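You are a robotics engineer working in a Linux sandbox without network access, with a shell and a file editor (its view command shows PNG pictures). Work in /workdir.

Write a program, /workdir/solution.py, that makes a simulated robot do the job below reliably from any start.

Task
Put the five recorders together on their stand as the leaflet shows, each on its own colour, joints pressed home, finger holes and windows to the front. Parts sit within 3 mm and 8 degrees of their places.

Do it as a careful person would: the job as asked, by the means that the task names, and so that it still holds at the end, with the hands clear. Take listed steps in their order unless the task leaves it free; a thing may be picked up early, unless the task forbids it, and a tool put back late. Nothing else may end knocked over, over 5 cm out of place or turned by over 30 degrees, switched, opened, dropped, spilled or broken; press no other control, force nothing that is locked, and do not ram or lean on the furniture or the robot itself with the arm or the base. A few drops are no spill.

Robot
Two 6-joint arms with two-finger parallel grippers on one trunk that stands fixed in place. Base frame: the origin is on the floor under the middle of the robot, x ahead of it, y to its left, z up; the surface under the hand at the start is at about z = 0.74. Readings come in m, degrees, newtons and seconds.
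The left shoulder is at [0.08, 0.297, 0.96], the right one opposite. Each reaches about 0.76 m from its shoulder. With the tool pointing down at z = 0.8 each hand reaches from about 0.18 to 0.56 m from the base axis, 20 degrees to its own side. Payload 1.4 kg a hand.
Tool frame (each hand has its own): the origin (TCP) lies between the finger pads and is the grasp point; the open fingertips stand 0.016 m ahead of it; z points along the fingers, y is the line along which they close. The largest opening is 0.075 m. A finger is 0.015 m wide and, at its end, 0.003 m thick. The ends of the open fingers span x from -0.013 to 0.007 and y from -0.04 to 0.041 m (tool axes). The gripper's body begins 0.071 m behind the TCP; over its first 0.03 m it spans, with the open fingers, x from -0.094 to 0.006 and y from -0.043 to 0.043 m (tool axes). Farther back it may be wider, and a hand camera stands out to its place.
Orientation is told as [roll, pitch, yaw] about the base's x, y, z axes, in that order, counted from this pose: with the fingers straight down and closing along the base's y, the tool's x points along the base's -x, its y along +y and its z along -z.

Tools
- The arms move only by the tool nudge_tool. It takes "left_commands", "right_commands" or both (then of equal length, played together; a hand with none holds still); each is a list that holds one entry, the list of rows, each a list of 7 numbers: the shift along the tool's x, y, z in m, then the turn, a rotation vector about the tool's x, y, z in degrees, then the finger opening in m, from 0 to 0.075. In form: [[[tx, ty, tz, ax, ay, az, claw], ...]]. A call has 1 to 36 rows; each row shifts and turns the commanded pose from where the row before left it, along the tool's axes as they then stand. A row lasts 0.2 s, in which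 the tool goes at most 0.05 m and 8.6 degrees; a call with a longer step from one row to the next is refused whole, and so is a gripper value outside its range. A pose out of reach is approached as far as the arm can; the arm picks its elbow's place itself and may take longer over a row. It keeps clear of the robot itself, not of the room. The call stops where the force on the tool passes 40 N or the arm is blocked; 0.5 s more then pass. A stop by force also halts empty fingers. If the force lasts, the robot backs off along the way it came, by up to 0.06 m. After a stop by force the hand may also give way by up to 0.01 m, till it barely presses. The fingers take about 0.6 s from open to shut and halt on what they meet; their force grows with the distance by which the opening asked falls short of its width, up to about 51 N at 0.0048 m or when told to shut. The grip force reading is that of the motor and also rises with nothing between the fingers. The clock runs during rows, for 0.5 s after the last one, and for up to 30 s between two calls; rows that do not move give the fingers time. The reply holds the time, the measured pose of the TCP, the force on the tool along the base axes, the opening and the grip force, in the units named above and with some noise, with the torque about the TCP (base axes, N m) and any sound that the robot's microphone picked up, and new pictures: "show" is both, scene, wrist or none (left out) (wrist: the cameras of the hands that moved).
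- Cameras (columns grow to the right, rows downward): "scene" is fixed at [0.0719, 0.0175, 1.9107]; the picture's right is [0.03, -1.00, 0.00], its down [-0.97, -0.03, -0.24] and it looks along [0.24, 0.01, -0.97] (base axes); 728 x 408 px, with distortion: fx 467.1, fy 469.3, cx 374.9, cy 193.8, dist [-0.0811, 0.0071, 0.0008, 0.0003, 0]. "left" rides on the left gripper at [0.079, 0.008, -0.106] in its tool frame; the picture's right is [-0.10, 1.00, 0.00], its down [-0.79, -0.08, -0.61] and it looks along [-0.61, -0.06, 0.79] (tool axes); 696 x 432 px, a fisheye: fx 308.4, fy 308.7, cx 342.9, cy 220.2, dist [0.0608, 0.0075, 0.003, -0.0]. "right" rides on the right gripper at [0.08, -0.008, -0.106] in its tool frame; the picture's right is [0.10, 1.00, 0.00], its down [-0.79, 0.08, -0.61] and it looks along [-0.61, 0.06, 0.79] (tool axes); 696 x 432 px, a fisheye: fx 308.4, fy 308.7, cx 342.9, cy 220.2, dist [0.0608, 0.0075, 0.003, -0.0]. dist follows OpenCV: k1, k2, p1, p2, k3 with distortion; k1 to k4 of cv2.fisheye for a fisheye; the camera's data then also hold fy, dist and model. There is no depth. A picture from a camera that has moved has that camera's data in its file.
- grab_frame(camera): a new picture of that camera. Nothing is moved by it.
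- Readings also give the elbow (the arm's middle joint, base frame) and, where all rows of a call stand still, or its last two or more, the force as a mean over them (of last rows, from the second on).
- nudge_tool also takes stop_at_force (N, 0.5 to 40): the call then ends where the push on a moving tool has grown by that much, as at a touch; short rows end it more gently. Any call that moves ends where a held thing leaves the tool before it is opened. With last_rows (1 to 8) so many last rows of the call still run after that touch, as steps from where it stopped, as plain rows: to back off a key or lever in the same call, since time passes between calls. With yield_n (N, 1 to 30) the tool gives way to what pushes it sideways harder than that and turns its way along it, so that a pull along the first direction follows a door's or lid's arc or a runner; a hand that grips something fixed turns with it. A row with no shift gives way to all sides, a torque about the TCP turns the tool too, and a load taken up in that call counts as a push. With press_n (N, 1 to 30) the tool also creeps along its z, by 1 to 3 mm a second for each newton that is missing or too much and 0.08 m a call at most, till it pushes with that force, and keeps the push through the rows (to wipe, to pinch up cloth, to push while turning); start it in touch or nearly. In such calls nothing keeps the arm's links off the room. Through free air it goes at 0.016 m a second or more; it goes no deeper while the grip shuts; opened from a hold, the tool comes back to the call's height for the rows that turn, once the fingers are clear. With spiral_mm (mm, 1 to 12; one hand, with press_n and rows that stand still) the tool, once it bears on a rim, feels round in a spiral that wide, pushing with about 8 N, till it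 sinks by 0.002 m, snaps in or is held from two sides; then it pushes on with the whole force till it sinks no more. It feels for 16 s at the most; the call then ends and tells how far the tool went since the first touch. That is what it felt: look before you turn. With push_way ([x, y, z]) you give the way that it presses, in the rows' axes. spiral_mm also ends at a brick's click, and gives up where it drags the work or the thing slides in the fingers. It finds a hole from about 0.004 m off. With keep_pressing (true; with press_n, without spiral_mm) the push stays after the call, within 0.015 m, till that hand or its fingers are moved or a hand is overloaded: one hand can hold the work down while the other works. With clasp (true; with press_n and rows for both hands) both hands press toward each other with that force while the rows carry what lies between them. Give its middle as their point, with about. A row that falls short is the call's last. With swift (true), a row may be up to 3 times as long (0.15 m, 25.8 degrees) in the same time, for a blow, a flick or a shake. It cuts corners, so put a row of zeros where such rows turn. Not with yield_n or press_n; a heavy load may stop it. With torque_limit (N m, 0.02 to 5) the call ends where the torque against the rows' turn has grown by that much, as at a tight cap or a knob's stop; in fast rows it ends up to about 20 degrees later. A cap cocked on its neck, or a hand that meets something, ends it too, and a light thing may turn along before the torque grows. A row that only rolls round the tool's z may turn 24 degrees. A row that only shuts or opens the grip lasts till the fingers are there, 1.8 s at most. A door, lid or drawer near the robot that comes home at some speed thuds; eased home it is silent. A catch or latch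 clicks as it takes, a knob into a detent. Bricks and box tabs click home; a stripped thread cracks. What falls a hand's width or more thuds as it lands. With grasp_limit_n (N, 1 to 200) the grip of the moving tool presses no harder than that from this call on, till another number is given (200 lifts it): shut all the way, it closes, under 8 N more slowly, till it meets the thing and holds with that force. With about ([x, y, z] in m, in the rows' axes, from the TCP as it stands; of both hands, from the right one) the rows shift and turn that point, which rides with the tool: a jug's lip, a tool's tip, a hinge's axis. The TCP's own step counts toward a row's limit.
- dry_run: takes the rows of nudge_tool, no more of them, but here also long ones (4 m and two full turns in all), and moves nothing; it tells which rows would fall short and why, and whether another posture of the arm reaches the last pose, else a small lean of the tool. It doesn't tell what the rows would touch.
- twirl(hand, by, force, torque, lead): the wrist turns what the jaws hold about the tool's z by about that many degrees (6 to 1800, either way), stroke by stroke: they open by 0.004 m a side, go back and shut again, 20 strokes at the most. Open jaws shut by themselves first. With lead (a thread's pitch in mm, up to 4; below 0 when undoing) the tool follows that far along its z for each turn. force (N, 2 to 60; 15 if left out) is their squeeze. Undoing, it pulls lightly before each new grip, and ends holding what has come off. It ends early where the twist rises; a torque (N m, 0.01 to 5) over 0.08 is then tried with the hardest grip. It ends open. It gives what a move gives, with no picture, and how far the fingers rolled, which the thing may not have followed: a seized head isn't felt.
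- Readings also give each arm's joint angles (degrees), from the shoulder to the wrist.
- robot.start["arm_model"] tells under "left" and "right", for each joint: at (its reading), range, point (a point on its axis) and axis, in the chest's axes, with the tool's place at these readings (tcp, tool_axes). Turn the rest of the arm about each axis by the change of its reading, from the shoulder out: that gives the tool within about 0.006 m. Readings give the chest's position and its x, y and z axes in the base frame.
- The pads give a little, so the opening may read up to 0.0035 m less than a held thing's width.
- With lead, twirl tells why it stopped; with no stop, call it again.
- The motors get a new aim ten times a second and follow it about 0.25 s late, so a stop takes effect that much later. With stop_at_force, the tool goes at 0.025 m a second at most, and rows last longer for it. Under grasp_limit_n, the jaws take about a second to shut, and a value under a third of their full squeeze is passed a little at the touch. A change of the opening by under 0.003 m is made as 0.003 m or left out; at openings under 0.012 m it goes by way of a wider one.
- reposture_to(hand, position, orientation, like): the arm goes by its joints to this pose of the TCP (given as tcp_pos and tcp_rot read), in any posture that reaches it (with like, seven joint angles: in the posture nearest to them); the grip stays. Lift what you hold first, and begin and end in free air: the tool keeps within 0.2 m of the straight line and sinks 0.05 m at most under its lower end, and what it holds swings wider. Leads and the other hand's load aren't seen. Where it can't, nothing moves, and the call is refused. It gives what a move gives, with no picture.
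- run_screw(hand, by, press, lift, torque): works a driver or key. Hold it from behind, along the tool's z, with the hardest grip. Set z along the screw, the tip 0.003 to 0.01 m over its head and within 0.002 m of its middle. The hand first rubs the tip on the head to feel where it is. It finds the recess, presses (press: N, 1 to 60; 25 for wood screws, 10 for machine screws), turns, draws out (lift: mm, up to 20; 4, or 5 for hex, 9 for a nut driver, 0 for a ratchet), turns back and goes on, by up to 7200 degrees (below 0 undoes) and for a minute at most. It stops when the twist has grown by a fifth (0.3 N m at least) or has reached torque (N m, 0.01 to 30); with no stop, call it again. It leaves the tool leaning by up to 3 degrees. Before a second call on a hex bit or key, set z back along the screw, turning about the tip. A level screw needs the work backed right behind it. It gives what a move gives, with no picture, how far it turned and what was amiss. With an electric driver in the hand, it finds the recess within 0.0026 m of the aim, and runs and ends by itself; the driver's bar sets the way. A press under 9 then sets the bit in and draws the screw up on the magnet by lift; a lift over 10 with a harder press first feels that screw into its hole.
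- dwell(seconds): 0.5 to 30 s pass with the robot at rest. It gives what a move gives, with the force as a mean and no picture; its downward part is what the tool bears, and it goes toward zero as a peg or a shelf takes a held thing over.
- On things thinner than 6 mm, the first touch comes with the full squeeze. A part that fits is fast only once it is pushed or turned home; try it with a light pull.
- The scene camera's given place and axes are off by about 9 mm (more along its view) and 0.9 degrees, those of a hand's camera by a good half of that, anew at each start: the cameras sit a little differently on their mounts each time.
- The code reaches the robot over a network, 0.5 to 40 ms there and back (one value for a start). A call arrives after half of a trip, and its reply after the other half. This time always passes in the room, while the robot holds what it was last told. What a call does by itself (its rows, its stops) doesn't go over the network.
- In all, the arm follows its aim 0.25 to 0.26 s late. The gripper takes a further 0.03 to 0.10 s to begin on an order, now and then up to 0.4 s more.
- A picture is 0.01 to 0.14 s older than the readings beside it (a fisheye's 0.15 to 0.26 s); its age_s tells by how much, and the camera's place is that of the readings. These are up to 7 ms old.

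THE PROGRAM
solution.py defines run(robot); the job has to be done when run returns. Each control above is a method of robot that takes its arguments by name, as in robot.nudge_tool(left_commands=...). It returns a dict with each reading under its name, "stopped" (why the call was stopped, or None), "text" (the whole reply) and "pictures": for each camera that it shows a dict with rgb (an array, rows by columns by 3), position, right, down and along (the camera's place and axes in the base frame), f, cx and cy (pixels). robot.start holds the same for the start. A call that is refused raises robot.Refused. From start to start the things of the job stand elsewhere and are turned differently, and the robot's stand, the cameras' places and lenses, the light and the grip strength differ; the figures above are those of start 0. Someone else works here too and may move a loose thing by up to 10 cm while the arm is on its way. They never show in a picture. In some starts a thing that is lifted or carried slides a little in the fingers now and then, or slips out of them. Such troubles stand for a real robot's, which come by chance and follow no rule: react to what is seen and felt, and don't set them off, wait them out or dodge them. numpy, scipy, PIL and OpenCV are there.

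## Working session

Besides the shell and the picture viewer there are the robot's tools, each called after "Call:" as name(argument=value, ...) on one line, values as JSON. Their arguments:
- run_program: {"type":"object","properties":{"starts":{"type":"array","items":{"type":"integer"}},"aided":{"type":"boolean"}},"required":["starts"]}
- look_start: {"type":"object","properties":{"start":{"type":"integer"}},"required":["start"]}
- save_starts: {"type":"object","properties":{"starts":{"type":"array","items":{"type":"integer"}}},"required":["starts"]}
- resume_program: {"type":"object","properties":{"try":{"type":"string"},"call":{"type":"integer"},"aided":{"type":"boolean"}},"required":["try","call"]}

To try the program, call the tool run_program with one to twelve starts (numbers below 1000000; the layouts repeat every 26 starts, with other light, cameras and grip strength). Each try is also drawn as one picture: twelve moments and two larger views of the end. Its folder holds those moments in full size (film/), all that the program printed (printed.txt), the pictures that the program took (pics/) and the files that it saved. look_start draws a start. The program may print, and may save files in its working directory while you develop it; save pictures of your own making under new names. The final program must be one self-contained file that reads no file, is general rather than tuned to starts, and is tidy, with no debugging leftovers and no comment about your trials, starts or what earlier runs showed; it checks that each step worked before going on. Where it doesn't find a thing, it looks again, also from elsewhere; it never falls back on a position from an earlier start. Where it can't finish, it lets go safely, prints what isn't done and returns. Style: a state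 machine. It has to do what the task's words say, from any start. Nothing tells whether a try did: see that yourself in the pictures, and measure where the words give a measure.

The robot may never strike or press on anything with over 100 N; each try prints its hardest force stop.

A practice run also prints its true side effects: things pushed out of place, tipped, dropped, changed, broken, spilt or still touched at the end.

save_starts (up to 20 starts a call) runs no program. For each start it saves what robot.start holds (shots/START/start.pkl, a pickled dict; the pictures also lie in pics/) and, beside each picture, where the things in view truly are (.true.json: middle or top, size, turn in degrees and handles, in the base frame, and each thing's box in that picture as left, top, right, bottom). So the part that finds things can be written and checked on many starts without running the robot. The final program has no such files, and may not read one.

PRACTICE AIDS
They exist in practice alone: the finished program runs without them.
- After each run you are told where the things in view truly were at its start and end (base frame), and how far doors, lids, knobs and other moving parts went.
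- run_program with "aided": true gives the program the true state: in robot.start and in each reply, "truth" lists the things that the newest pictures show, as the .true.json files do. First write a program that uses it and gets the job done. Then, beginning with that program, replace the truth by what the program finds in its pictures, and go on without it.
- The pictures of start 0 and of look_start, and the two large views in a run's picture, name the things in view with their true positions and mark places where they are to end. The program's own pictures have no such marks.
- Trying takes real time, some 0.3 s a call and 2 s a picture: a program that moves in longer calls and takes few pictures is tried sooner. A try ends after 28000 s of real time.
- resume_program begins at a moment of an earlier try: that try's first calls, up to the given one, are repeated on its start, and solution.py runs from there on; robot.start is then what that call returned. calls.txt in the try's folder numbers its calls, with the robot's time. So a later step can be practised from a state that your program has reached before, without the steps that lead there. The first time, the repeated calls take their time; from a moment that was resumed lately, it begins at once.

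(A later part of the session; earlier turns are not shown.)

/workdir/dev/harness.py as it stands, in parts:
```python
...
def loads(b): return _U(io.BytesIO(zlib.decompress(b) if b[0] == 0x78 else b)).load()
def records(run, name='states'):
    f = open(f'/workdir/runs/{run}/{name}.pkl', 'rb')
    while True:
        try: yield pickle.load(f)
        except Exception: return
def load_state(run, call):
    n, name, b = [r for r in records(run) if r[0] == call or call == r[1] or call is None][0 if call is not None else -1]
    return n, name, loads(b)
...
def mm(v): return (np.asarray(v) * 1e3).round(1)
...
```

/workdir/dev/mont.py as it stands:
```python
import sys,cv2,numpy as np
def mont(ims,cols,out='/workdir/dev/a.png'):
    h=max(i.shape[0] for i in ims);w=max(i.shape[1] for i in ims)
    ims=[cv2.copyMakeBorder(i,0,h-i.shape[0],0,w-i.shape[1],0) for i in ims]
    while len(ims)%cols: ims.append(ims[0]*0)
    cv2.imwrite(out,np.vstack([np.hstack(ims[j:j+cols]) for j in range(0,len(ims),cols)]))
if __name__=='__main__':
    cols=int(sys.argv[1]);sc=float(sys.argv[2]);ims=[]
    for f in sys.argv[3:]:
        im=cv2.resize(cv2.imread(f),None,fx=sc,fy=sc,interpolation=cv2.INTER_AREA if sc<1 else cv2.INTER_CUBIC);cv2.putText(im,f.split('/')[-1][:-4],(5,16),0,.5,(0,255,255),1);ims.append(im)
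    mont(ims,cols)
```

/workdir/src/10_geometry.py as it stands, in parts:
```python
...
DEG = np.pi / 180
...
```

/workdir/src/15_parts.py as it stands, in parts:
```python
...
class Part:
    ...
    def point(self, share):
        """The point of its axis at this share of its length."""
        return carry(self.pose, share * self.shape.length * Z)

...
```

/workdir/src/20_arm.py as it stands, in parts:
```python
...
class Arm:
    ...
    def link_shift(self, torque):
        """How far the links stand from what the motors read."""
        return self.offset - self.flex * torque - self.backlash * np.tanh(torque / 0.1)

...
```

```bash
cd /workdir; cat src/20_arm.py src/25_rig.py
```

```text
# ---------------------------------------------------------------------- arms

MISREADING = np.array([1.0, 0.45, 0.4, 3.0, 3.0, 3.0]) * DEG      # spread of the joints' zero errors
FLEX = np.array([0.04, 0.053, 0.038, 0.21, 0.3, 0.25]) * DEG      # per N m, between motor and link
BACKLASH = np.array([0.17, 0.08, 0.05, 0.06, 0.11, 0.06]) * DEG
FRICTION = np.array([0.45, 0.65, 1.05, 1.05, 0.9, 0.9]) * DEG     # lead at which a joint slides
FRICTION_BY_LOAD = np.array([0, 0.1, 0, 0.2, 0, 0]) * DEG         # per N m
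ROW_SHIFT, ROW_TURN, ROWS = 0.045, 8 * DEG, 36
HOVER = 0.007                                                     # height from which a part is lined up
AJAR = 0.014                                                      # opening that hides least from the camera
WIDEST = 0.075
PLATE = Solid(frame((0, 0, 0.8225)), (0.15, 0.515, 0.0325))       # on which the arms stand


def hand_model():
    """The hand as groups of balls (x, y, z, radius), with the side to which each group opens."""
    ribs = [(0.0135, -0.005, 0.0015, 2), (0.006, -0.012, 0.003, 2), (-0.003, -0.020, 0.004, 3),
            (-0.013, -0.029, 0.0055, 4), (-0.025, -0.040, 0.007, 4), (-0.040, -0.058, 0.0095, 5),
            (-0.061, -0.092, 0.013, 6)]
    finger = np.array([(x, radius, z, radius) for z, back, radius, count in ribs
                       for x in np.linspace(back + 0.8 * radius, 0.0065 - 0.6 * radius, count)])
    rails = [(x, y, -0.089, 0.021) for x in (-0.079, -0.044, -0.009) for y in (-0.033, -0.011, 0.011, 0.033)]
    motor = [(-0.044, 0, z, 0.036) for z in (-0.125, -0.15, -0.175, -0.195)]
    camera = [(x, 0, -0.118, 0.011) for x in (0, 0.02, 0.04, 0.06)] + [(0.083, 0, -0.115, 0.025)]
    return [(finger, 1), (finger * [1, -1, 1, 1], -1), (np.array(rails), 0), (np.array(motor), 0),
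            (np.array(camera), 0)]


HAND = np.vstack([balls for balls, _ in hand_model()])
HAND_SIDE = np.concatenate([[side] * len(balls) for balls, side in hand_model()])
LIMB_STEPS = np.linspace(0, 1, 6)[:, None]
ARM_RADII = np.concatenate([HAND[:, 3], [0.042] * 3, [0.052] * 6, [0.045] * 6])
ARM_GROUPS = np.repeat(np.arange(8), [len(balls) for balls, _ in hand_model()] + [3, 6, 6])


class Arm:
    """One arm: where it truly is, as far as calibration tells, and what it was last told."""

    def __init__(self, side, start):
        self.side, self.sign = side, 1 if side == "left" else -1
        self.shoulder = np.array([0.06, 0.3 * self.sign, 0.96])
        self.base = frame(self.shoulder)
        self.offset, self.flex, self.backlash = np.zeros(6), FLEX, BACKLASH
        self.aim = self.plain_angles(start["arm_model"][side]["at"])
        self.command, self.opening = chain(self.aim)[2], start[side + "_grip_width"]
        self.adrift = True                                        # whether the robot's command may differ from ours
        self.trail = []                                           # the corners of its last route, backwards
        self.extra_lead = np.zeros((2, 6))                        # learnt, for falling and rising angles
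        picture = start["pictures"][side]
        axes = Rotation.from_matrix(np.column_stack([picture[k] for k in ("right", "down", "along")]))
        self.mount = inverse(self.pose(self.aim)) @ frame(picture["position"], axes.as_matrix())
        self.lens = np.array([picture["f"], picture["fy"], picture["cx"], picture["cy"], *picture["dist"][:3]])
        self.gains = np.ones(3, np.float32)
        self.read(start)

    def plain_angles(self, degrees):
        angles = np.array(degrees)[[0, 1, 3, 4, 5, 6]] * DEG - [0, 0, 0, 0, np.pi / 2, 0]
        return angles * [-self.sign, 1, 1, 1, -self.sign, -self.sign]

    def read(self, reply):
        """Takes in a reply; the tool's place sharpens the rounded joint readings."""
        rough = self.plain_angles(reply[self.side + "_joint angles"])
        origins, axes, tool = chain(rough)
        rates = np.vstack([np.cross(axes, tool[:3, 3] - origins).T, 0.2 * np.eye(6)])
        gaps = np.r_[reply[self.side + "_tcp_pos"] - self.shoulder - tool[:3, 3], np.zeros(6)]
        self.reading = rough + np.linalg.lstsq(rates, gaps, rcond=None)[0]
        self.width = reply[self.side + "_grip_width"]

    @property
    def torque(self):
        return STIFFNESS * (self.aim - self.reading) - weight_torque(self.reading)

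    def link_shift(self, torque):
        """How far the links stand from what the motors read."""
        return self.offset - self.flex * torque - self.backlash * np.tanh(torque / 0.1)

    @property
    def angles(self):
        return self.reading + self.link_shift(self.torque)

    @property
    def tool(self):
        return self.pose(self.angles)

    def pose(self, angles):
        return self.base @ chain(angles)[2]

    def solve(self, tool):
        return joint_angles(inverse(self.base) @ tool)

    def posture(self, x, y, z, heading, lean, roll):
        """The angles for a pose told for the left arm, in m and degrees; mirrored for the right one."""
        axes = hand_axes(self.sign * heading * DEG, lean * DEG, self.sign * roll * DEG)
        return self.solve(frame((x, self.sign * y, z), axes))

    def strain(self, angles):
        """A cost for postures near a joint's limit or a dead point; infinite for those that won't do."""
        return (shortfall(joint_margin(angles - self.offset), 4 * DEG, 20 * DEG)
                + shortfall(outreach(angles), 0.06, 0.15)
                + shortfall(angles[..., 2] - max(self.offset[2], 0), 22 * DEG, 60 * DEG))

    def rates(self, angles, point):
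        """How fast a point that rides with the tool moves with each joint (3 x 6)."""
        origins, axes, _ = chain(angles)
        levers = point[..., None, :] - carry(self.base, origins)
        return np.swapaxes(np.cross(axes @ self.base[:3, :3].T, levers), -1, -2)

    def landing(self, tip, height):
        """Where a point of the tool comes to a height if only the shoulder turns, and how each joint shifts that."""
        point = carry(self.tool, tip)
        rates = self.rates(self.angles, point)
        way = rates[:, 1] / rates[2, 1]
        return point + way * (height - point[2]), rates - np.outer(way, rates[2])

    def levelled(self, angles, tip, height):
        """These angles, with the shoulder turned so that a point of the tool is at a height."""
        point = carry(self.pose(angles), tip)
        return angles + np.eye(6)[1] * (height - point[2]) / self.rates(angles, point)[2, 1]

    def balls(self, angles, opening):
        """Middles of the balls that enclose hand and arm."""
        origins, axes, tool = chain(angles)
        at = np.moveaxis(origins[..., None, :], -3, 0)
        hand = carry(tool, HAND[:, :3] + np.outer(HAND_SIDE, Y) * opening / 2)
        limbs = [at[3], (at[3] + at[4]) / 2 - 0.01 * axes[..., 4:5, :], at[4] - 0.066 * axes[..., 4:5, :],
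                 at[2] + (at[3] - at[2]) * LIMB_STEPS * 0.85, at[1] + (at[2] - at[1]) * LIMB_STEPS]
        return carry(self.base, np.concatenate([hand] + limbs, -2))

    def lead(self, angles, way):
        """How far the aim must run ahead for each joint to slide (way = 1 or -1) or to rest (between)."""
        friction = FRICTION + FRICTION_BY_LOAD * np.abs(weight_torque(angles))
        return self.extra_lead.mean(0) + way * (friction + np.diff(self.extra_lead, axis=0)[0] / 2)

    def aim_at(self, angles, lead):
        return angles - self.link_shift(STIFFNESS * lead - weight_torque(angles)) + lead

    def aims_along(self, path):
        """Aims that draw the joints along a path in spite of their friction."""
        at, aims = self.angles, []
        middle = self.lead(at, 0)
        way = np.clip((self.aim - self.reading - middle) / (self.lead(at, 1) - middle), -0.7, 0.7)
        for angles in path:
            moves = np.abs(angles - at) > 0.06 * DEG
            way, at = np.where(moves, np.sign(angles - at), way), np.where(moves, angles, at)
            aims.append(self.aim_at(at, self.lead(at, way)))
        return aims

    def aim_to_push(self, angles, force):
        """The aim at which the tool stays where it is and exerts a force."""
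        torque = force @ self.rates(angles, self.pose(angles)[..., :3, 3])
        return self.aim_at(angles, self.lead(angles, 0) + torque / STIFFNESS)

    def learn_lead(self, last_stretch):
        """Learns from the lead that is left after a free move."""
        way = np.sign(last_stretch)
        surprise = np.clip(self.aim - self.reading - self.lead(self.angles, way), -0.6 * DEG, 0.6 * DEG)
        self.extra_lead[(way > 0) * 1, np.arange(6)] += 0.25 * surprise * (np.abs(last_stretch) > 2 * DEG)

    def stations(self, aims):
        """These aims, with as many put in between as make each step fit in a row."""
        stations = [self.aim]
        for aim in aims:
            count = int((distance(chain(stations[-1])[2], chain(aim)[2]) / [ROW_SHIFT, ROW_TURN]).max()) + 1
            stations += list(np.linspace(stations[-1], aim, count + 1)[1:])
        return stations[1:]

    def row_to(self, aim):
        """The row for nudge_tool that moves the command on to an aim, rounded as the robot rounds it."""
        step = untwist(inverse(self.command) @ chain(aim)[2])
        shift, turned = step[:3].round(4), (step[3:] / DEG).round(2)
        self.aim, self.command = aim, self.command @ twist([*shift, *turned * DEG])
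        return [*shift.tolist(), *turned.tolist(), float(self.opening)]


class Hitch(Exception):
    """A step did not go as planned."""


class Baulk(Hitch):
    """The robot has held back, to keep clear of itself."""


class Rig:
    """Both arms and the link to the robot."""

    def __init__(self, robot):
        self.robot = robot
        self.arms = [Arm("left", robot.start), Arm("right", robot.start)]
        self.heard = ""

    def other(self, arm):
        return self.arms[arm is self.arms[0]]

    def drive(self, aims, show="none"):
        """Plays a list of aims for each arm given, together; returns the last reply."""
        stations = {arm: arm.stations(way) for arm, way in aims.items()}
        length = max(map(len, stations.values()))
        for first in range(0, length, ROWS):
            numbers = range(first, min(first + ROWS, length))
            commands = {arm.side + "_commands": [[arm.row_to(way[min(n, len(way) - 1)]) for n in numbers]]
                        for arm, way in stations.items()}
            reply = self.robot.nudge_tool(**commands, show=show if numbers.stop == length else "none")
            self.read(reply)
            baulk = "; ".join(f"{key}: {reply[key]}" for key in reply if "out of reach" in key or "would meet" in key)
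            if reply["stopped"] or baulk:
                for arm in self.arms:
                    self.anchor(arm)
                raise Hitch(reply["stopped"]) if reply["stopped"] else Baulk(baulk)
        return reply

    def read(self, reply):
        self.heard += str(reply.get("heard", ""))
        for arm in self.arms:
            arm.read(reply)

    def anchor(self, arm):
        """Sets the command to a known pose, after the robot has changed it by itself."""
        arm.aim = np.clip(arm.reading, JOINT_LOW + DEG, JOINT_HIGH - DEG)
        tool, down = chain(arm.aim)[2], hand_axes(0.0, 0.0)
        position = (arm.shoulder + tool[:3, 3]).round(4)
        angles = Rotation.from_matrix(tool[:3, :3] @ down.T).as_euler("xyz", degrees=True).round(1)
        axes = Rotation.from_euler("xyz", angles, degrees=True).as_matrix() @ down
        arm.command, arm.adrift = frame(position - arm.shoulder, axes), True
        with suppress(self.robot.Refused):
            self.read(self.robot.reposture_to(hand=arm.side, position=position.tolist(), orientation=angles.tolist()))
            arm.adrift = False

    def glide(self, routes):
        """Moves arms through free air by way of the given joint angles, easing in and out."""
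        aims, last_stretch = {}, {}
        for arm, route in routes.items():
            corners = np.array([arm.angles, *route])
            arm.trail = corners[-2::-1]
            fine = np.vstack([np.linspace(a, b, 20) for a, b in zip(corners, corners[1:])])
            tools = arm.pose(fine)
            steps = np.linalg.norm(untwist(inverse(tools[:-1]) @ tools[1:]).reshape(-1, 2, 3), axis=2)
            clock = np.r_[0, np.cumsum((steps / [ROW_SHIFT, ROW_TURN]).max(1) + 1e-9)]
            count = int(clock[-1] * 1.05) + 3
            pace = np.minimum(np.minimum(np.arange(1, count + 1), np.arange(count, 0, -1)), 3)
            ticks = np.cumsum(pace) / pace.sum() * clock[-1]
            path = list(np.column_stack([np.interp(ticks, clock, joint) for joint in fine.T]))
            aims[arm], last_stretch[arm] = arm.aims_along(path + path[-1:] * 2), corners[-1] - corners[-2]
        self.drive(aims)
        for arm in routes:
            arm.learn_lead(last_stretch[arm])
            if arm.adrift:
                self.anchor(arm)

    def slide(self, arm, tool, pace=0.012, urge=0.0):
        """Moves the tool in a straight line, by so much a row and easing out; returns what the joints fall short by."""
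        step = untwist(inverse(arm.tool) @ tool)
        count = int(max(np.linalg.norm(step[:3]) / pace, np.linalg.norm(step[3:]) / (4 * DEG))) + 2
        ticks = np.cumsum(np.minimum(np.arange(count, 0, -1), 3))
        path = arm.solve(arm.tool @ twist(np.outer(ticks / ticks[-1], step)))
        self.follow(arm, path + urge)
        return path[-1] - arm.angles

    def close_in(self, arm, tool):
        """Advances the fingers to a pose in stages, each making up for what the joints have fallen short by."""
        urge = np.zeros(6)
        for back in (0.024, 0, 0, 0):
            if distance(arm.tool, tool)[0] > 0.002:
                short = self.slide(arm, tool @ frame(-back * Z), 0.008, urge)
                urge += np.clip(short - np.clip(short / 2, -0.15 * DEG, 0.15 * DEG), -0.7 * DEG, 0.7 * DEG)
        if distance(arm.tool, tool)[0] > 0.007:
            raise Hitch("the hand doesn't get there")

    def follow(self, arm, path):
        """Moves through joint angles, one set a row, and lets the arm settle."""
        if joint_margin(path - arm.offset).min() < 1.5 * DEG:
            raise Hitch("out of reach")
        self.drive({arm: arm.aims_along([*path, path[-1], path[-1]])})

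    def trim(self, arm, tip, goal):
        """Steers with the wrist till the shoulder alone would bring a point of the tool down on a goal.

        A joint that is eased on sticks and then jumps, so each try takes a run-up from above.
        """
        urge = np.zeros(6)
        for _ in range(10):
            spot, rates = arm.landing(tip, goal[2])
            if np.linalg.norm(goal - spot) < 0.0007:
                return
            change = np.r_[0, 0, 0, np.clip(np.linalg.solve(rates[:2, 3:5], (goal - spot)[:2]), -3 * DEG, 3 * DEG), 0]
            moves = np.linalg.norm(rates * change, axis=0) > 0.00035
            wanted = arm.angles + change * moves
            if not 0.004 < carry(arm.pose(wanted), tip)[2] - goal[2] < 0.012:
                wanted = arm.levelled(wanted, tip, goal[2] + HOVER)
            run_up = np.outer([1.5, 1.5, 0.9, 0.35, 0], np.sign(arm.rates(wanted, spot)[2]) * DEG)
            self.follow(arm, wanted + (urge + run_up) * moves)
            urge += 0.5 * (wanted - arm.angles) * moves

    def lower(self, arm, tip, height):
        """Brings a point of the tool down by the shoulder alone, gently so as not to shake other joints loose."""
        aim, = arm.aims_along([arm.levelled(arm.angles, tip, height)])
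        self.drive({arm: [*np.linspace(arm.aim, aim, 7)[1:], aim]})

    def push(self, arm, tool, force, rows=3):
        """Builds up or eases a force with the tool at a pose."""
        aim = arm.aim_to_push(arm.solve(tool), force)
        if joint_margin(aim) < 0:
            raise Hitch("can't push from here")
        self.drive({arm: [*np.linspace(arm.aim, aim, rows + 1)[1:], aim]})

    def jaws(self, arm, opening):
        arm.opening = opening
        with suppress(Baulk):
            self.drive({arm: [arm.aim] * 2})

    def look(self, *arms):
        """A view from the camera of each of these arms."""
        pictures = self.drive({arm: [arm.aim] for arm in arms}, show="wrist")["pictures"]
        return [View(pictures[arm.side]["rgb"], arm, self.arms) for arm in arms]
```

```bash
cd /workdir; grep -n -A6 "REVIEW red" runs/038_start47/log.txt; ls runs/038_start47/pics | tail -14; cat dev/pic.py; cat dev/lib.py | head -30
```

```text
882:743 REVIEW red head  
883-743 INSPECT red head  
884-746   sight head 0.67 d[-0.9 -0.1  0.2] r0.1
885-746   face head seen -0 ->-0.7 
886-746   face body seen +2 ->-0.3 
887-746   face foot kept -0 ->-1.4 
888-746 SELECT red head  
794_right.json
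794_right.png
804_left.json
804_left.png
807_left.json
807_left.png
810_left.json
810_left.png
813_left.json
813_left.png
816_left.json
816_left.png
819_right.json
819_right.png
# pic.py RUN call call ... -> a.png (views with model outlines of the part at hand)
from lib import *
ims=[];want=list(map(int,sys.argv[2:]))
for n,st,b,T in records(sys.argv[1],'looks'):
    if n in want:
        job,vs=loads(b)
        for v in vs:
            im=np.clip(v.rgb*1.25,0,255).astype(np.uint8)
            for p in [job.part,job.scene.mate(job.part)] if job.part and job.part.place is not None else []:
                P=p.pose_in(v);pts=carry(P,p.shape.outline(carry(inverse(P),v.eye))[0])
                for x,s in zip(v.pixels(pts),v.sees(pts)): cv2.circle(im,x.round().astype(int).tolist(),0,(0,255,0) if s else (255,0,255),-1)
            cv2.putText(im,f'{n} {st} {v.arm.side}',(5,420),0,.6,(255,255,0),2);ims.append(im)
ims+=[ims[0]*0]*(len(ims)%2*(len(ims)>1));cv2.imwrite('a.png',np.vstack([np.hstack(ims[i:i+2]) for i in range(0,len(ims),2)])[...,::-1])
import glob,pickle,sys,time,os
for f in sorted(glob.glob('/workdir/src/[0-9]*.py')): exec(compile(open(f).read(),f,'exec'))
from mont import mont
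from lay import truth
np.set_printoptions(suppress=True,linewidth=220,precision=2)
def start(i): return pickle.load(open(f'/workdir/shots/{i}/start.pkl','rb'))
TOURS={int(d.split('start')[-1]):d for d in sorted(glob.glob('/workdir/runs/01[45]_start*'))}
def tour(i):
    V,st=pickle.load(open(TOURS[i]+'/tour.pkl','rb'));arms=[Arm(k,st) for k in('left','right')];views=[]
    for rgb,side,states in V:
        v=View.__new__(View);v.rgb=rgb;v.arm=arms[side=='right'];v.states=dict(zip(arms,states));v.place();views.append(v)
    return arms,views
def caltour(i):
    arms,views=tour(i);d=pickle.load(open(TOURS[i]+'/cal.pkl','rb'))
    for a,x in zip(arms,d[0]): a.__dict__.update(x)
    for v,p in zip(views,d[1]): v.place(p)
    return arms,views,d[2]
exec(compile(open('/workdir/dev/harness.py').read(),'harness','exec'))
def sub(f,a,b):
    s=open(f).read();assert s.count(a)==1,(f,a,s.count(a));open(f,'w').write(s.replace(a,b))
```

View /workdir/runs/038_start47/film.png

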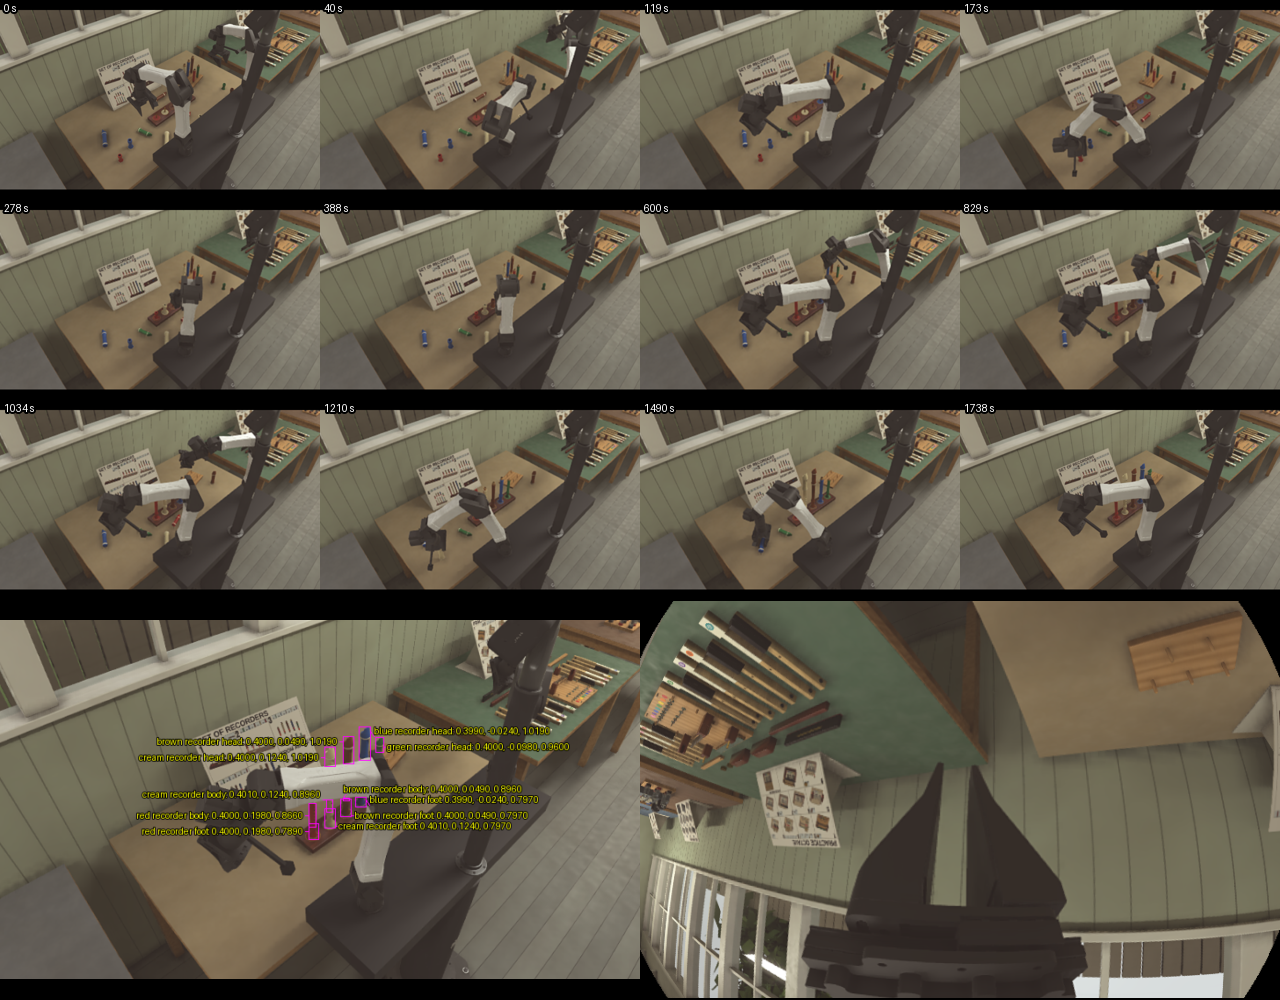

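```bash
cd /workdir/dev; python pic.py 038_start47 746; cp a.png b47.png; python pic.py 038_start50 509 511; python - <<'E'
from lib import *
for n,st,b,T in records('038_start50','looks'):
    if n in (505,507,509,511,689,691,693,705):
        job,vs=loads(b); a=job.rig.arms[0]
        print(n, (a.angles/DEG).round(1), (a.offset/DEG).round(1), mm(job.part.point(0)), mm(job.part.point(1)), mm(vs[0].eye))
E
```

```text
505 [  7.1  73.3  40.7  72.5  33.5 -79.5] [ 0.4 -0.  -0.6  5.6 -1.9 -0.7] [562.3 161.  753.4] [565.1 282.9 755.7] [555.3 228.9 943.9]
507 [  9.2  65.9  56.   56.9  35.4 -76.6] [ 0.4 -0.  -0.6  5.6 -1.9 -0.7] [574.6 152.6 757. ] [578.2 274.6 758.5] [537.  246.3 939.8]
509 [  6.9  77.   32.2  77.   33.8 -80.1] [ 0.4 -0.  -0.6  5.6 -1.9 -0.7] [570.5 157.1 757.6] [573.1 279.1 758.8] [563.8 228.  948.2]
511 [  8.8  66.2  55.2  57.   35.3 -77.1] [ 0.4 -0.  -0.6  5.6 -1.9 -0.7] [577.  150.6 757.6] [580.6 272.6 759. ] [539.4 243.3 941.1]
689 [  5.7  72.1  36.3  75.7  23.9 -82.4] [ 0.4 -0.  -0.6  5.6 -1.9 -0.7] [569.  158.4 761.2] [571.5 277.7 762.3] [561.8 213.8 949. ]
691 [  5.1  57.   64.5  51.3  19.  -81.9] [ 0.4 -0.  -0.6  5.6 -1.9 -0.7] [574.6 155.1 768.1] [578.3 269.2 769.7] [534.5 206.6 937.8]
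693 [ -0.9  36.2 134.1 -45.   19.6  91.6] [ 0.4 -0.  -0.6  5.6 -1.9 -0.7] [566.1 171.6 769.4] [567.8 271.8 772.2] [481.9 401.7 851.3]
705 [  6.5  74.1  38.9  73.1  34.2 -80.6] [ 0.4 -0.  -0.6  5.6 -1.9 -0.7] [566.4 157.8 750.5] [568.8 279.8 750.9] [559.  223.8 945.2]
```

View /workdir/dev/b47.png

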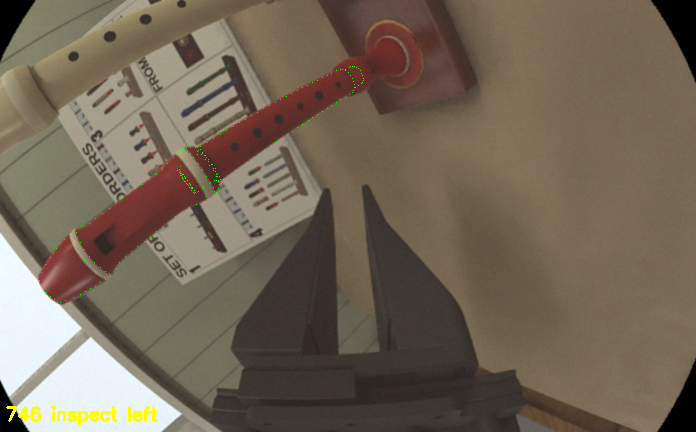

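View /workdir/dev/a.png

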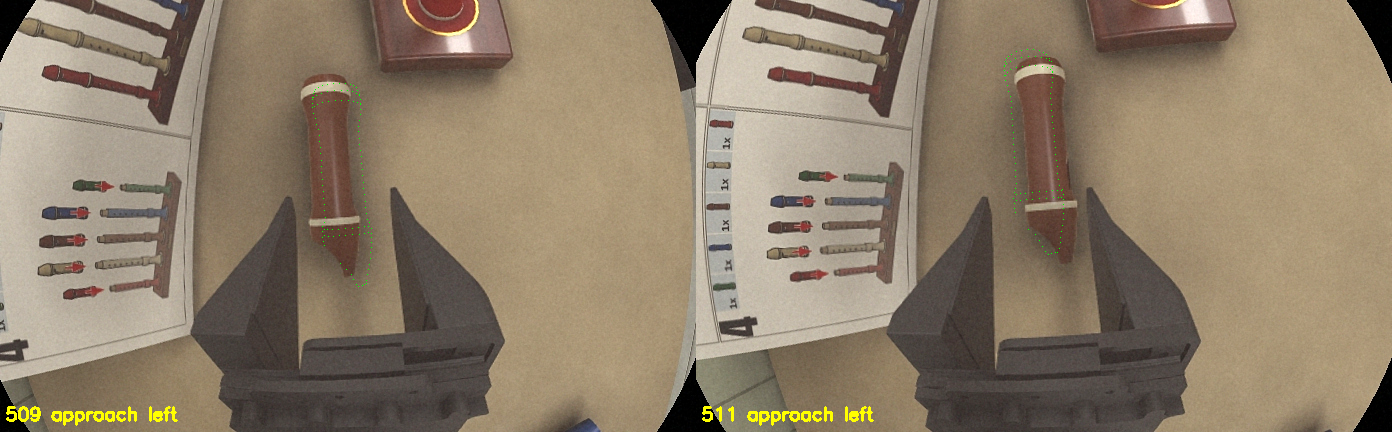

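```bash
cd /workdir/dev; python - <<'E'
from lib import *
np.set_printoptions(precision=2)
for d in sorted(glob.glob('/workdir/runs/038_*')):
    r=os.path.basename(d)
    n,name,job=load_state(r,'select')
    for a in job.rig.arms: print(r[-2:],a.side[0],'off',a.offset/DEG,'flex',a.flex/DEG,'bl',a.backlash/DEG)
for n,st,b,T in records('038_start50','looks'):
    if n in (505,507,509,511,705):
        job,vs=loads(b); a=job.rig.arms[0]
        print(n, a.torque, a.link_shift(a.torque)/DEG)
E
cat ../src/35_calibration.py; python ins.py 038
```

```text
42 l off [ 0.31  0.12 -1.06  6.72 -0.11 -1.94] flex [0.04 0.02 0.03 0.31 0.34 0.22] bl [0.14 0.04 0.05 0.07 0.09 0.04]
42 r off [ 0.12  0.44 -0.31  4.22 -1.38 -2.3 ] flex [0.04 0.04 0.02 0.21 0.29 0.23] bl [0.13 0.05 0.05 0.06 0.09 0.05]
43 l off [0.81 0.03 0.16 0.24 0.56 1.16] flex [0.04 0.05 0.03 0.21 0.32 0.24] bl [0.14 0.08 0.05 0.06 0.1  0.06]
43 r off [ 1.28  0.05 -0.46 -2.5   2.05  1.95] flex [0.04 0.05 0.03 0.18 0.3  0.25] bl [0.14 0.12 0.05 0.06 0.09 0.06]
45 l off [-1.01  0.38  0.35 -1.98 -0.19  0.25] flex [0.04 0.06 0.04 0.22 0.24 0.25] bl [0.16 0.06 0.05 0.06 0.11 0.07]
45 r off [-0.91  0.03 -0.22  2.75  1.51 -1.29] flex [0.04 0.05 0.02 0.21 0.26 0.24] bl [0.15 0.07 0.05 0.06 0.12 0.05]
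47 l off [ 0.04 -0.22  0.06 -0.49  2.07  3.1 ] flex [0.04 0.04 0.04 0.2  0.27 0.24] bl [0.17 0.08 0.05 0.06 0.13 0.05]
47 r off [-0.56  0.15 -0.05  1.09 -0.12 -1.36] flex [0.04 0.05 0.03 0.19 0.29 0.26] bl [0.16 0.07 0.05 0.06 0.11 0.07]
48 l off [0.2  0.12 0.45 0.72 0.14 0.83] flex [0.04 0.04 0.04 0.19 0.29 0.24] bl [0.17 0.08 0.05 0.06 0.1  0.06]
48 r off [ 0.38  0.12 -0.01  0.19  0.82 -3.54] flex [0.04 0.04 0.03 0.23 0.28 0.25] bl [0.15 0.06 0.05 0.06 0.11 0.06]
50 l off [ 0.4  -0.   -0.65  5.6  -1.9  -0.74] flex [0.04 0.02 0.03 0.32 0.32 0.21] bl [0.14 0.08 0.05 0.07 0.12 0.03]
50 r off [ 0.86  0.35 -0.27  1.52 -0.32  3.59] flex [0.04 0.04 0.03 0.21 0.3  0.23] bl [0.14 0.06 0.05 0.06 0.1  0.05]
51 l off [ 0.03 -0.48 -0.01  1.8  -1.78  1.2 ] flex [0.04 0.04 0.04 0.22 0.33 0.24] bl [0.18 0.08 0.05 0.06 0.13 0.05]
51 r off [ 0.2   0.56 -0.56  0.9  -0.89 -1.39] flex [0.04 0.04 0.03 0.19 0.3  0.24] bl [0.15 0.07 0.05 0.06 0.1  0.05]
52 l off [ 0.61 -0.29  1.01 -0.21  1.17 -1.5 ] flex [0.04 0.05 0.04 0.21 0.31 0.24] bl [0.17 0.08 0.05 0.05 0.12 0.06]
52 r off [ 0.33  0.33  0.08 -1.36 -0.46 -2.67] flex [0.04 0.04 0.03 0.17 0.27 0.24] bl [0.15 0.09 0.05 0.06 0.09 0.06]
53 l off [-0.11 -0.03  0.26 -1.96  1.48 -5.66] flex [0.04 0.04 0.03 0.25 0.29 0.27] bl [0.17 0.07 0.05 0.06 0.11 0.07]
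53 r off [-0.66  0.31 -0.05  0.23 -0.63  0.68] flex [0.04 0.04 0.03 0.18 0.3  0.25] bl [0.15 0.08 0.05 0.06 0.1  0.06]
54 l off [-0.71  0.07  0.28 -0.49  0.32  2.35] flex [0.04 0.05 0.04 0.2  0.29 0.24] bl [0.16 0.07 0.05 0.06 0.11 0.06]
54 r off [-0.2   0.58 -0.21  3.1   3.53 -0.22] flex [0.04 0.05 0.03 0.19 0.27 0.22] bl [0.15 0.07 0.05 0.06 0.11 0.04]
505 [ -0.52 -10.58  -6.83   0.2    0.51  -0.12] [ 0.55  0.32 -0.37  5.47 -2.19 -0.69]
507 [  0.66 -16.55  -3.34  -0.4    0.53   0.1 ] [ 0.24  0.45 -0.49  5.8  -2.19 -0.78]
509 [ -0.63 -10.53  -7.03   0.19   0.24  -0.1 ] [ 0.56  0.31 -0.36  5.47 -2.1  -0.69]
511 [  0.81 -16.4   -3.64  -0.37   0.56   0.12] [ 0.23  0.45 -0.48  5.79 -2.2  -0.79]
705 [ -0.54 -10.8   -6.71   0.16   0.56  -0.12] [ 0.55  0.32 -0.37  5.48 -2.2  -0.69]


# --------------------------------------------------------------- calibration

def match_features(views):
    """Spots seen in three views or more, as arrays of view number, spot number and pixel."""
    sift = cv2.SIFT_create(1200, contrastThreshold=0.012)
    pixels, looks = [], []
    for view in views:
        grey = cv2.cvtColor(view.rgb, cv2.COLOR_RGB2GRAY)
        mask = cv2.erode((view.free > 5).astype(np.uint8), np.ones((15, 15)))
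        spots, look = sift.detectAndCompute(grey, mask)
        look = look if spots else np.zeros((0, 128))
        pixels.append(np.reshape([spot.pt for spot in spots], (-1, 2)) - 0.25)
        looks.append(np.sqrt(look / look.sum(1, keepdims=True)))
    first = np.cumsum([0] + [len(each) for each in pixels])
    apart = np.array([[np.linalg.norm(a.eye - b.eye) + 0.25 * np.linalg.norm(a.pose[:3, 2] - b.pose[:3, 2])
                       for b in views] for a in views])
    links = [np.zeros((0, 2), int)]
    for i, j in sorted({(min(i, j), max(i, j)) for i, row in enumerate(apart) for j in np.argsort(row)[1:13]}):
        if min(len(looks[i]), len(looks[j])) < 20:
            continue
        unlike = 1 - looks[i] @ looks[j].T
        best, two = unlike.argmin(1), np.partition(unlike, 1, axis=1)
        here = np.flatnonzero((two[:, 0] < 0.55 * two[:, 1]) & (unlike.argmin(0)[best] == np.arange(len(best))))
        if len(here) < 18:
            continue
        a, b = sight_lines(pixels[i][here], views[i].lens), sight_lines(pixels[j][best[here]], views[j].lens)
        agree = cv2.findEssentialMat(a[:, :2] / a[:, 2:], b[:, :2] / b[:, 2:], np.eye(3), cv2.RANSAC, 0.999, 0.004)[1]
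        if agree is not None and agree.sum() >= 16:
            links.append(np.column_stack([first[i] + here, first[j] + best[here]])[agree.ravel() > 0])
    links = np.vstack(links)
    graph = sparse.coo_matrix((np.ones(len(links)), links.T), shape=(first[-1], first[-1]))
    spot = connected_components(graph, directed=False)[1]
    seen_in = np.repeat(np.arange(len(views)), np.diff(first))
    counts = sparse.coo_matrix((np.ones(len(spot)), (spot, seen_in))).toarray()
    keep = ((counts.sum(1) >= 3) & (counts.max(1) == 1))[spot]
    return seen_in[keep], np.unique(spot[keep], return_inverse=True)[1], np.vstack(pixels)[keep]


def blocks(values, columns, count):
    """A sparse matrix with one block in each row of blocks."""
    return sparse.bsr_matrix((values, columns, np.arange(len(columns) + 1)),
                             shape=(values.shape[1] * len(columns), values.shape[2] * count)).tocsr()


def sums(values, index):
    out = np.zeros((index.max() + 1,) + values.shape[1:])
    np.add.at(out, index, values)
    return out


def bundle_adjust(cameras, spread, seen_in, spot, pixels):
    """The values, of zero mean and a known spread, for which cameras(values) best explain the matched spots."""
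    values = np.zeros(len(spread))
    poses, lenses = cameras(values)
    lines = (poses[seen_in, :3, :3] @ sight_lines(pixels, lenses[seen_in])[..., None])
    across = 1.001 * np.eye(3) - lines * lines.transpose(0, 2, 1)
    points = np.linalg.solve(sums(across, spot), sums(across @ (poses[seen_in, :3, 3:] + 0.7 * lines), spot))[..., 0]
    for step in range(22):
        poses, lenses = cameras(values)
        if step % 4 == 0:
            moved = [cameras(values + nudge) for nudge in 1e-6 * np.eye(len(values))]
            by_value = np.array([np.hstack([untwist(inverse(poses) @ pose), lens - lenses]).ravel()
                                 for pose, lens in moved]).T / 1e-6
        back, lens = inverse(poses)[seen_in], lenses[seen_in]
        local = (back[:, :3, :3] @ points[spot, :, None])[..., 0] + back[:, :3, 3]
        shown = fisheye(local, lens)
        miss = np.linalg.norm(shown - pixels, axis=1)
        weight = 2.5 / np.hypot(1, miss / max(0.6, 30 * 0.6 ** step))[:, None, None]
        by_local = weight * np.stack([fisheye(local + n, lens) - shown for n in 1e-6 * np.eye(3)], -1) / 1e-6
        by_lens = weight * np.stack([fisheye(local, lens + n) - shown for n in np.eye(7)], -1)
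        by_point = by_local @ back[:, :3, :3]
        by_camera = blocks(np.concatenate([-by_local, np.cross(by_local, local[:, None]), by_lens], 2),
                           seen_in, len(poses))
        away = points - poses[:, :3, 3].mean(0)
        away /= (away ** 2).sum(1, keepdims=True)
        damping = 1e-6 * np.eye(3) + max(0.003, 30 * 0.4 ** step) * away[:, :, None] * away[:, None]
        slack = blocks(np.linalg.inv(sums(by_point.transpose(0, 2, 1) @ by_point, spot) + damping),
                       np.arange(len(points)), len(points))
        by_point, gaps = blocks(by_point, spot, len(points)), ((shown - pixels) * weight[:, 0]).ravel()
        tie, pull = by_camera.T @ by_point, by_point.T @ gaps
        normal = by_value.T @ (by_camera.T @ by_camera - tie @ slack @ tie.T).toarray() @ by_value
        change = -np.linalg.solve(normal + np.diag(spread ** -2.0),
                                  by_value.T @ (by_camera.T @ gaps - tie @ (slack @ pull)) + values / spread ** 2)
        points = points - (slack @ (pull + tie.T @ (by_value @ change))).reshape(-1, 3)
        values = values + change
    return values, points[sums(miss, spot) < 0.8 * np.bincount(spot)], np.median(miss)


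def calibrate(arms, views):
    """Finds how arms and cameras truly stand from what they saw; returns points in the room."""
    side = np.array([arms.index(view.arm) for view in views])
    readings, torques = (np.array([view.states[view.arm][k] for view in views]) for k in (0, 1))
    given = [(arm.base, arm.offset, arm.mount, arm.flex, arm.backlash, arm.lens) for arm in arms]
    arm_spread = np.r_[[0.003] * 3, [0.01] * 3, MISREADING, [0.006] * 3, [0.01] * 3, 0.3 * FLEX, 0.4 * BACKLASH,
                       [4.0] * 4, 0.01, 0.002, 0.001]

    def cameras(values):
        poses, slips = np.zeros((len(views), 4, 4)), values[2 * len(arm_spread):].reshape(-1, 6)
        for k, (arm, (base, offset, mount, flex, backlash, lens)) in enumerate(zip(arms, given)):
            own = np.split(values[k * len(arm_spread):][:len(arm_spread)], [6, 12, 18, 24, 30])
            arm.base, arm.offset, arm.mount = base @ twist(own[0]), offset + own[1], mount @ twist(own[2])
            arm.flex, arm.backlash, arm.lens = flex + own[3], backlash + own[4], lens + own[5]
            poses[side == k] = arm.pose((readings + arm.link_shift(torques) + slips)[side == k]) @ arm.mount
        return poses, np.array([arm.lens for arm in arms])[side]

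    matches = match_features(views)
    if len(matches[0]) < 300:
        raise Hitch("the pictures have too little in common")
    values, points, miss = bundle_adjust(cameras, np.r_[arm_spread, arm_spread, [0.08 * DEG] * readings.size], *matches)
    for view, pose in zip(views, cameras(values * (miss < 1))[0]):
        view.place(pose)
    if not miss < 1:
        raise Hitch("the pictures don't agree")
    return points
f 50 after ok: mean [-1.3  0.1 -3.2] sd [0.5 0.6 1.2] z pct [-5.2 -3.1 -1.4 -0.8] tilt sd [0.3 0.4]
b 51 after ok: mean [-1.5  0.3 -3.8] sd [0.7 0.6 1.9] z pct [-6.5 -3.8 -1.3 -0.2] tilt sd [0.5 0.4]
   038/54 255 brb [-0.6  0.2] 4.2 [-1.9  0.6 -0.2] [ 0.   0.3  0.3  0.  -0.1  0. ] [1.6 0.1] [0.2 0.1]
h 54 after ok: mean [-0.7 -0.1 -3.3] sd [0.7 0.6 1. ] z pct [-5.  -3.2 -1.7 -1.3] tilt sd [0.5 0.4]
   038/50 469 crh [-0.3  0.5] 4.1 [-1.6  0.3 -1.6] [0.  0.4 0.3 0.  0.1 0. ] [1.2 0.3] [-1.   2.4]
   038/51 598 brh [-0.4 -0.6] 3.5 [-1.5 -0.5  0.2] [ 0.   0.4 -0.   0.2 -0.  -0.1] [0.9 0.2] [-0.6 -0.4]
   038/51 614 brh [-0.1 -0.7] 3.8 [-2.6 -0.4  0.3] [0.  0.2 0.1 0.4 0.  0. ] [ 1.7 -0.5] [-0.8 -0.7]
   038/51 713 blh [-0.5  0.1] 8.7 [-2.   0.5  0.3] [ 0.   0.6  0.5 -0.1  0.  -0. ] [1.6 0.2] [-0.8 -1.9]
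   038/51 723 blh [ 0.4 -0.4] 4.1 [-2.2 -0.4 -0.3] [ 0.   0.3  0.2  0.5  0.1 -0.1] [2.5 0. ] [-0.8 -1.7]
```

```bash
cd /workdir/dev; cat v6.py | head -70; ls -la info*.pkl; grep -l "info" *.py; cat ../src/10_geometry.py | sed -n 60,162p
```

```text
from lib import *
def solve(d,model,sp,slip=.025):
    sp=np.r_[[.004]*3,[.01]*3,[.05]*6,[.006]*3,[.01]*3,.3*FLEX,.4*BACKLASH,[4.]*4,.01,.002,.001,sp];m=len(sp);S=np.r_[sp,sp,[slip*DEG]*d['R'].size];side=d['side']
    def f(v):
        P=np.zeros_like(d['P']);L=np.zeros_like(d['L']);sl=v[2*m:].reshape(-1,6)
        for k in(0,1):
            o=np.split(v[k*m:][:m],[6,12,18,24,30,37]);s=side==k;tq=d['TQ'][s]
            P[s]=frame((.06,.3-.6*k,.96))@twist(o[0])@model(d['R'][s]+sl[s],o[1],-(FLEX+o[3])*tq-(BACKLASH+o[4])*np.tanh(tq/.1),tq,o[6])@d['mount'][k]@twist(o[2]);L[s]=d['lens'][k]+o[5]
        return np.hstack([untwist(inverse(d['P'])@P),L-d['L']]).ravel()
    v=np.zeros(len(S))
    for it in range(5):
        r=f(v);J=np.zeros((len(r),len(v)))
        for j in range(2*m): J[:,j]=(f(v+1e-6*np.eye(len(v))[j])-r)/1e-6
        for j in range(6):
            e=np.zeros(len(v));e[2*m+j::6]=1e-6;c=((f(v+e)-r)/1e-6).reshape(-1,13)
            for n in range(len(c)): J[13*n:13*n+13,2*m+6*n+j]=c[n]
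        N=J.T@d['H']@J+np.diag(S**-2.);v=v-np.linalg.solve(N,J.T@(d['H']@r+d['g'])+v/S**2)
    r=f(v);c=r@d['H']@r+2*r@d['g']+((v/S)**2).sum()+np.linalg.slogdet(S[:,None]*N*S)[1]
    return c,[np.split(v[k*m:][:m],[6,12,18,24,30,37]) for k in(0,1)],[v[2*m:].reshape(-1,6)[side==k].std()/DEG for k in(0,1)]
plain=lambda q,off,sh,tq,p:chain(q+off+sh)[2]
def pivot(q,off,sh,tq,p):
    o,ax,T=chain(q+off+sh);w=(ax*off[:,None])[:,3:].sum(1);return frame(np.cross(w,T[:,:3,:3]@p))@T
def pivot3(q,off,sh,tq,p):
    o,ax,T=chain(q+off+sh);return frame(np.cross(ax[:,3],T[:,:3,:3]@p))@T
def couple(q,off,sh,tq,p): return chain(q+off+sh+(q-[0,0,1.5,1,0,0])@p.reshape(6,6))[2]
def tcouple(q,off,sh,tq,p): return chain(q+off+sh+tq/[1,5,5,1,.5,.2]@p.reshape(6,6))[2]
M=dict(plain=(plain,[]),pivot=(pivot,[.1]*3),pivot3=(pivot3,[.01]*3),couple=(couple,[.003]*36),tcouple=(tcouple,[.002]*36))
if __name__=='__main__':
  for i in sys.argv[1:]:
    d=pickle.load(open(f'info{i}.pkl','rb'))
    for name,(mo,sp) in M.items():
        c,o,s=solve(d,mo,sp)
        if name=='plain': c0=c
        print(i,name,f'{c-c0:.0f} {s[0]:.3f} {s[1]:.3f}',(o[0][1]/DEG).round(1),*[mm(x[6]) for x in o if len(sp)<9])
-rw-r--r-- 1 agent agent  7038018 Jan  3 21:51 info16.pkl
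-rw-r--r-- 1 agent agent  7038018 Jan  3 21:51 info24.pkl
-rw-r--r-- 1 agent agent  7038018 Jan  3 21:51 info7.pkl
-rw-r--r-- 1 agent agent 12241333 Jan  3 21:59 infoS.pkl
-rw-r--r-- 1 agent agent  1072261 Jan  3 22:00 infoT10.pkl
-rw-r--r-- 1 agent agent  1072261 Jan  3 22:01 infoT12.pkl
-rw-r--r-- 1 agent agent  1072261 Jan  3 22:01 infoT13.pkl
-rw-r--r-- 1 agent agent  1072261 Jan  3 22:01 infoT16.pkl
-rw-r--r-- 1 agent agent  1072261 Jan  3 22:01 infoT18.pkl
-rw-r--r-- 1 agent agent  1072261 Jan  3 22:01 infoT21.pkl
-rw-r--r-- 1 agent agent  1072261 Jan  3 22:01 infoT22.pkl
-rw-r--r-- 1 agent agent  1072261 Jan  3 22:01 infoT24.pkl
-rw-r--r-- 1 agent agent  1072261 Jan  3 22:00 infoT27.pkl
-rw-r--r-- 1 agent agent  1072261 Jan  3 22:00 infoT28.pkl
-rw-r--r-- 1 agent agent  1072261 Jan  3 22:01 infoT29.pkl
-rw-r--r-- 1 agent agent  1072261 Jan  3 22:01 infoT30.pkl
-rw-r--r-- 1 agent agent  1072261 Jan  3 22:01 infoT31.pkl
-rw-r--r-- 1 agent agent  1072261 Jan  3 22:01 infoT7.pkl
-rw-r--r-- 1 agent agent  1072261 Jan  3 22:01 infoT8.pkl
v5.py
v6.py
v7.py
v8.py
w1.py
w2.py
w3.py
w4.py
w5.py
w6.py
w7.py
w8.py
w9.py
x1.py
    if points.ndim == 1:
        return pose[..., :3, :3] @ points + pose[..., :3, 3]
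    return points @ np.swapaxes(pose[..., :3, :3], -1, -2) + pose[..., None, :3, 3]


def about(point, angle):
    """The motion that turns about the upright line through a point."""
    return frame(point, turn(2, angle)) @ frame(-point)


def yaw(pose):
    return np.arctan2(pose[1, 0], pose[0, 0])


def distance(a, b):
    """How far one pose is shifted and turned from another."""
    return np.linalg.norm(untwist(inverse(a) @ b).reshape(2, 3), axis=1)


def hand_axes(heading, lean, roll=0.0):
    """Tool axes for fingers that lean from straight down towards a heading."""
    return turn(2, heading) @ turn(1, np.pi - lean) @ turn(2, roll)


class Solid:
    """A box, widened by a radius round its z axis: so also a cylinder."""

    def __init__(self, pose, half, radius=0.0):
        self.pose, self.half, self.radius = pose, np.asarray(half), radius
        self.extent = np.abs(pose[:3, :3]) @ (self.half + [radius, radius, 0])

    def near(self, points, margin):
        (x, y, z), reach = self.pose[:3, 3], self.extent + margin
        return ((np.abs(points[..., 0] - x) < reach[0]) & (np.abs(points[..., 1] - y) < reach[1])
                & (np.abs(points[..., 2] - z) < reach[2]))

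    def distance(self, points):
        x, y, z = np.moveaxis(np.abs((points - self.pose[:3, 3]) @ self.pose[:3, :3]) - self.half, -1, 0)
        flat = np.where((x > 0) & (y > 0), np.hypot(x, y), np.maximum(x, y)) - self.radius
        return np.where((flat > 0) & (z > 0), np.hypot(flat, z), np.maximum(flat, z))


# ---------------------------------------------------------------- kinematics

LINKS = np.array([[0, 0, 0], [0.02, 0, 0], [0, 0, 0.264], [-0.06, 0, 0.245],
                  [0, 0, 0.0737], [0, 0, 0], [0.0439, 0, 0.1665]])
JOINT_AXES = (2, 1, 1, 1, 0, 2)
JOINT_LOW = np.array([-148, -88, 16, -88, -88, -118]) * DEG
JOINT_HIGH = np.array([148, 118, 175, 88, 88, 118]) * DEG
STIFFNESS = np.array([80.0, 80, 80, 10, 10, 10])            # N m / rad


def chain(angles):
    """Joint origins, joint axes and the tool's pose, in the axes of the arm's base."""
    rotation, point = np.eye(3), np.zeros(np.shape(angles)[:-1] + (3,))
    origins, axes = [], []
    for joint, axis in enumerate(JOINT_AXES):
        point = point + rotation @ LINKS[joint]
        rotation = rotation @ turn(axis, angles[..., joint])
        origins.append(point)
        axes.append(rotation[..., axis])
    return np.stack(origins, -2), np.stack(axes, -2), frame(point + rotation @ LINKS[6], rotation)


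def joint_angles(tool):
    """The angles that give a tool pose in the axes of the arm's base; nan where out of reach."""
    wrist = carry(tool, -LINKS[6])
    swing = np.arctan2(wrist[..., 1], wrist[..., 0])
    local = turn(2, -swing) @ tool[..., :3, :3]
    pitch = np.arctan2(local[..., 0, 2], local[..., 2, 2]) % (2 * np.pi)
    out = np.hypot(wrist[..., 0], wrist[..., 1]) - LINKS[1, 0] - LINKS[4, 2] * np.sin(pitch)
    up = wrist[..., 2] - LINKS[4, 2] * np.cos(pitch)
    upper, fore = LINKS[2, 2], np.linalg.norm(LINKS[3])
    with np.errstate(invalid="ignore"):
        bend = np.arccos((out ** 2 + up ** 2 - upper ** 2 - fore ** 2) / (2 * upper * fore))
    shoulder = np.arctan2(out, up) - np.arctan2(fore * np.sin(bend), upper + fore * np.cos(bend))
    elbow = bend + np.arctan2(-LINKS[3, 0], LINKS[3, 2])
    return np.stack([swing, shoulder, elbow, pitch - shoulder - elbow,
                     np.arcsin(np.clip(-local[..., 1, 2], -1, 1)),
                     np.arctan2(local[..., 1, 0], local[..., 1, 1])], -1)


def joint_margin(angles):
    """How far the nearest joint is from its limit; negative where out of reach."""
    return np.nan_to_num(np.minimum(angles - JOINT_LOW, JOINT_HIGH - angles), nan=-1.0).min(-1)


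def outreach(angles):
    """How far the wrist is ahead of the first joint's axis."""
    return (chain(angles)[0][..., 4, :] * turn(2, angles[..., 0])[..., 0]).sum(-1)


def weight_torque(angles):
    """The torque of the arm's own weight about each joint."""
    origins, axes, tool = chain(angles)
    at, ahead = np.moveaxis(origins, -2, 0), tool[..., :3, 2]
    masses = [(1.47, (at[1] + at[2]) / 2), (0.98, (at[2] + at[3]) / 2), (0.47, 0.3 * at[3] + 0.7 * at[4]),
              (0.40, at[4] + 0.02 * ahead), (0.70, at[4] + 0.075 * ahead)]
    torque = np.zeros(np.shape(angles))
    for link, (mass, middle) in enumerate(masses, 2):
        moment = np.cross(middle[..., None, :] - origins, -9.81 * mass * Z)
        torque[..., :link] += (moment * axes).sum(-1)[..., :link]
    return torque
```

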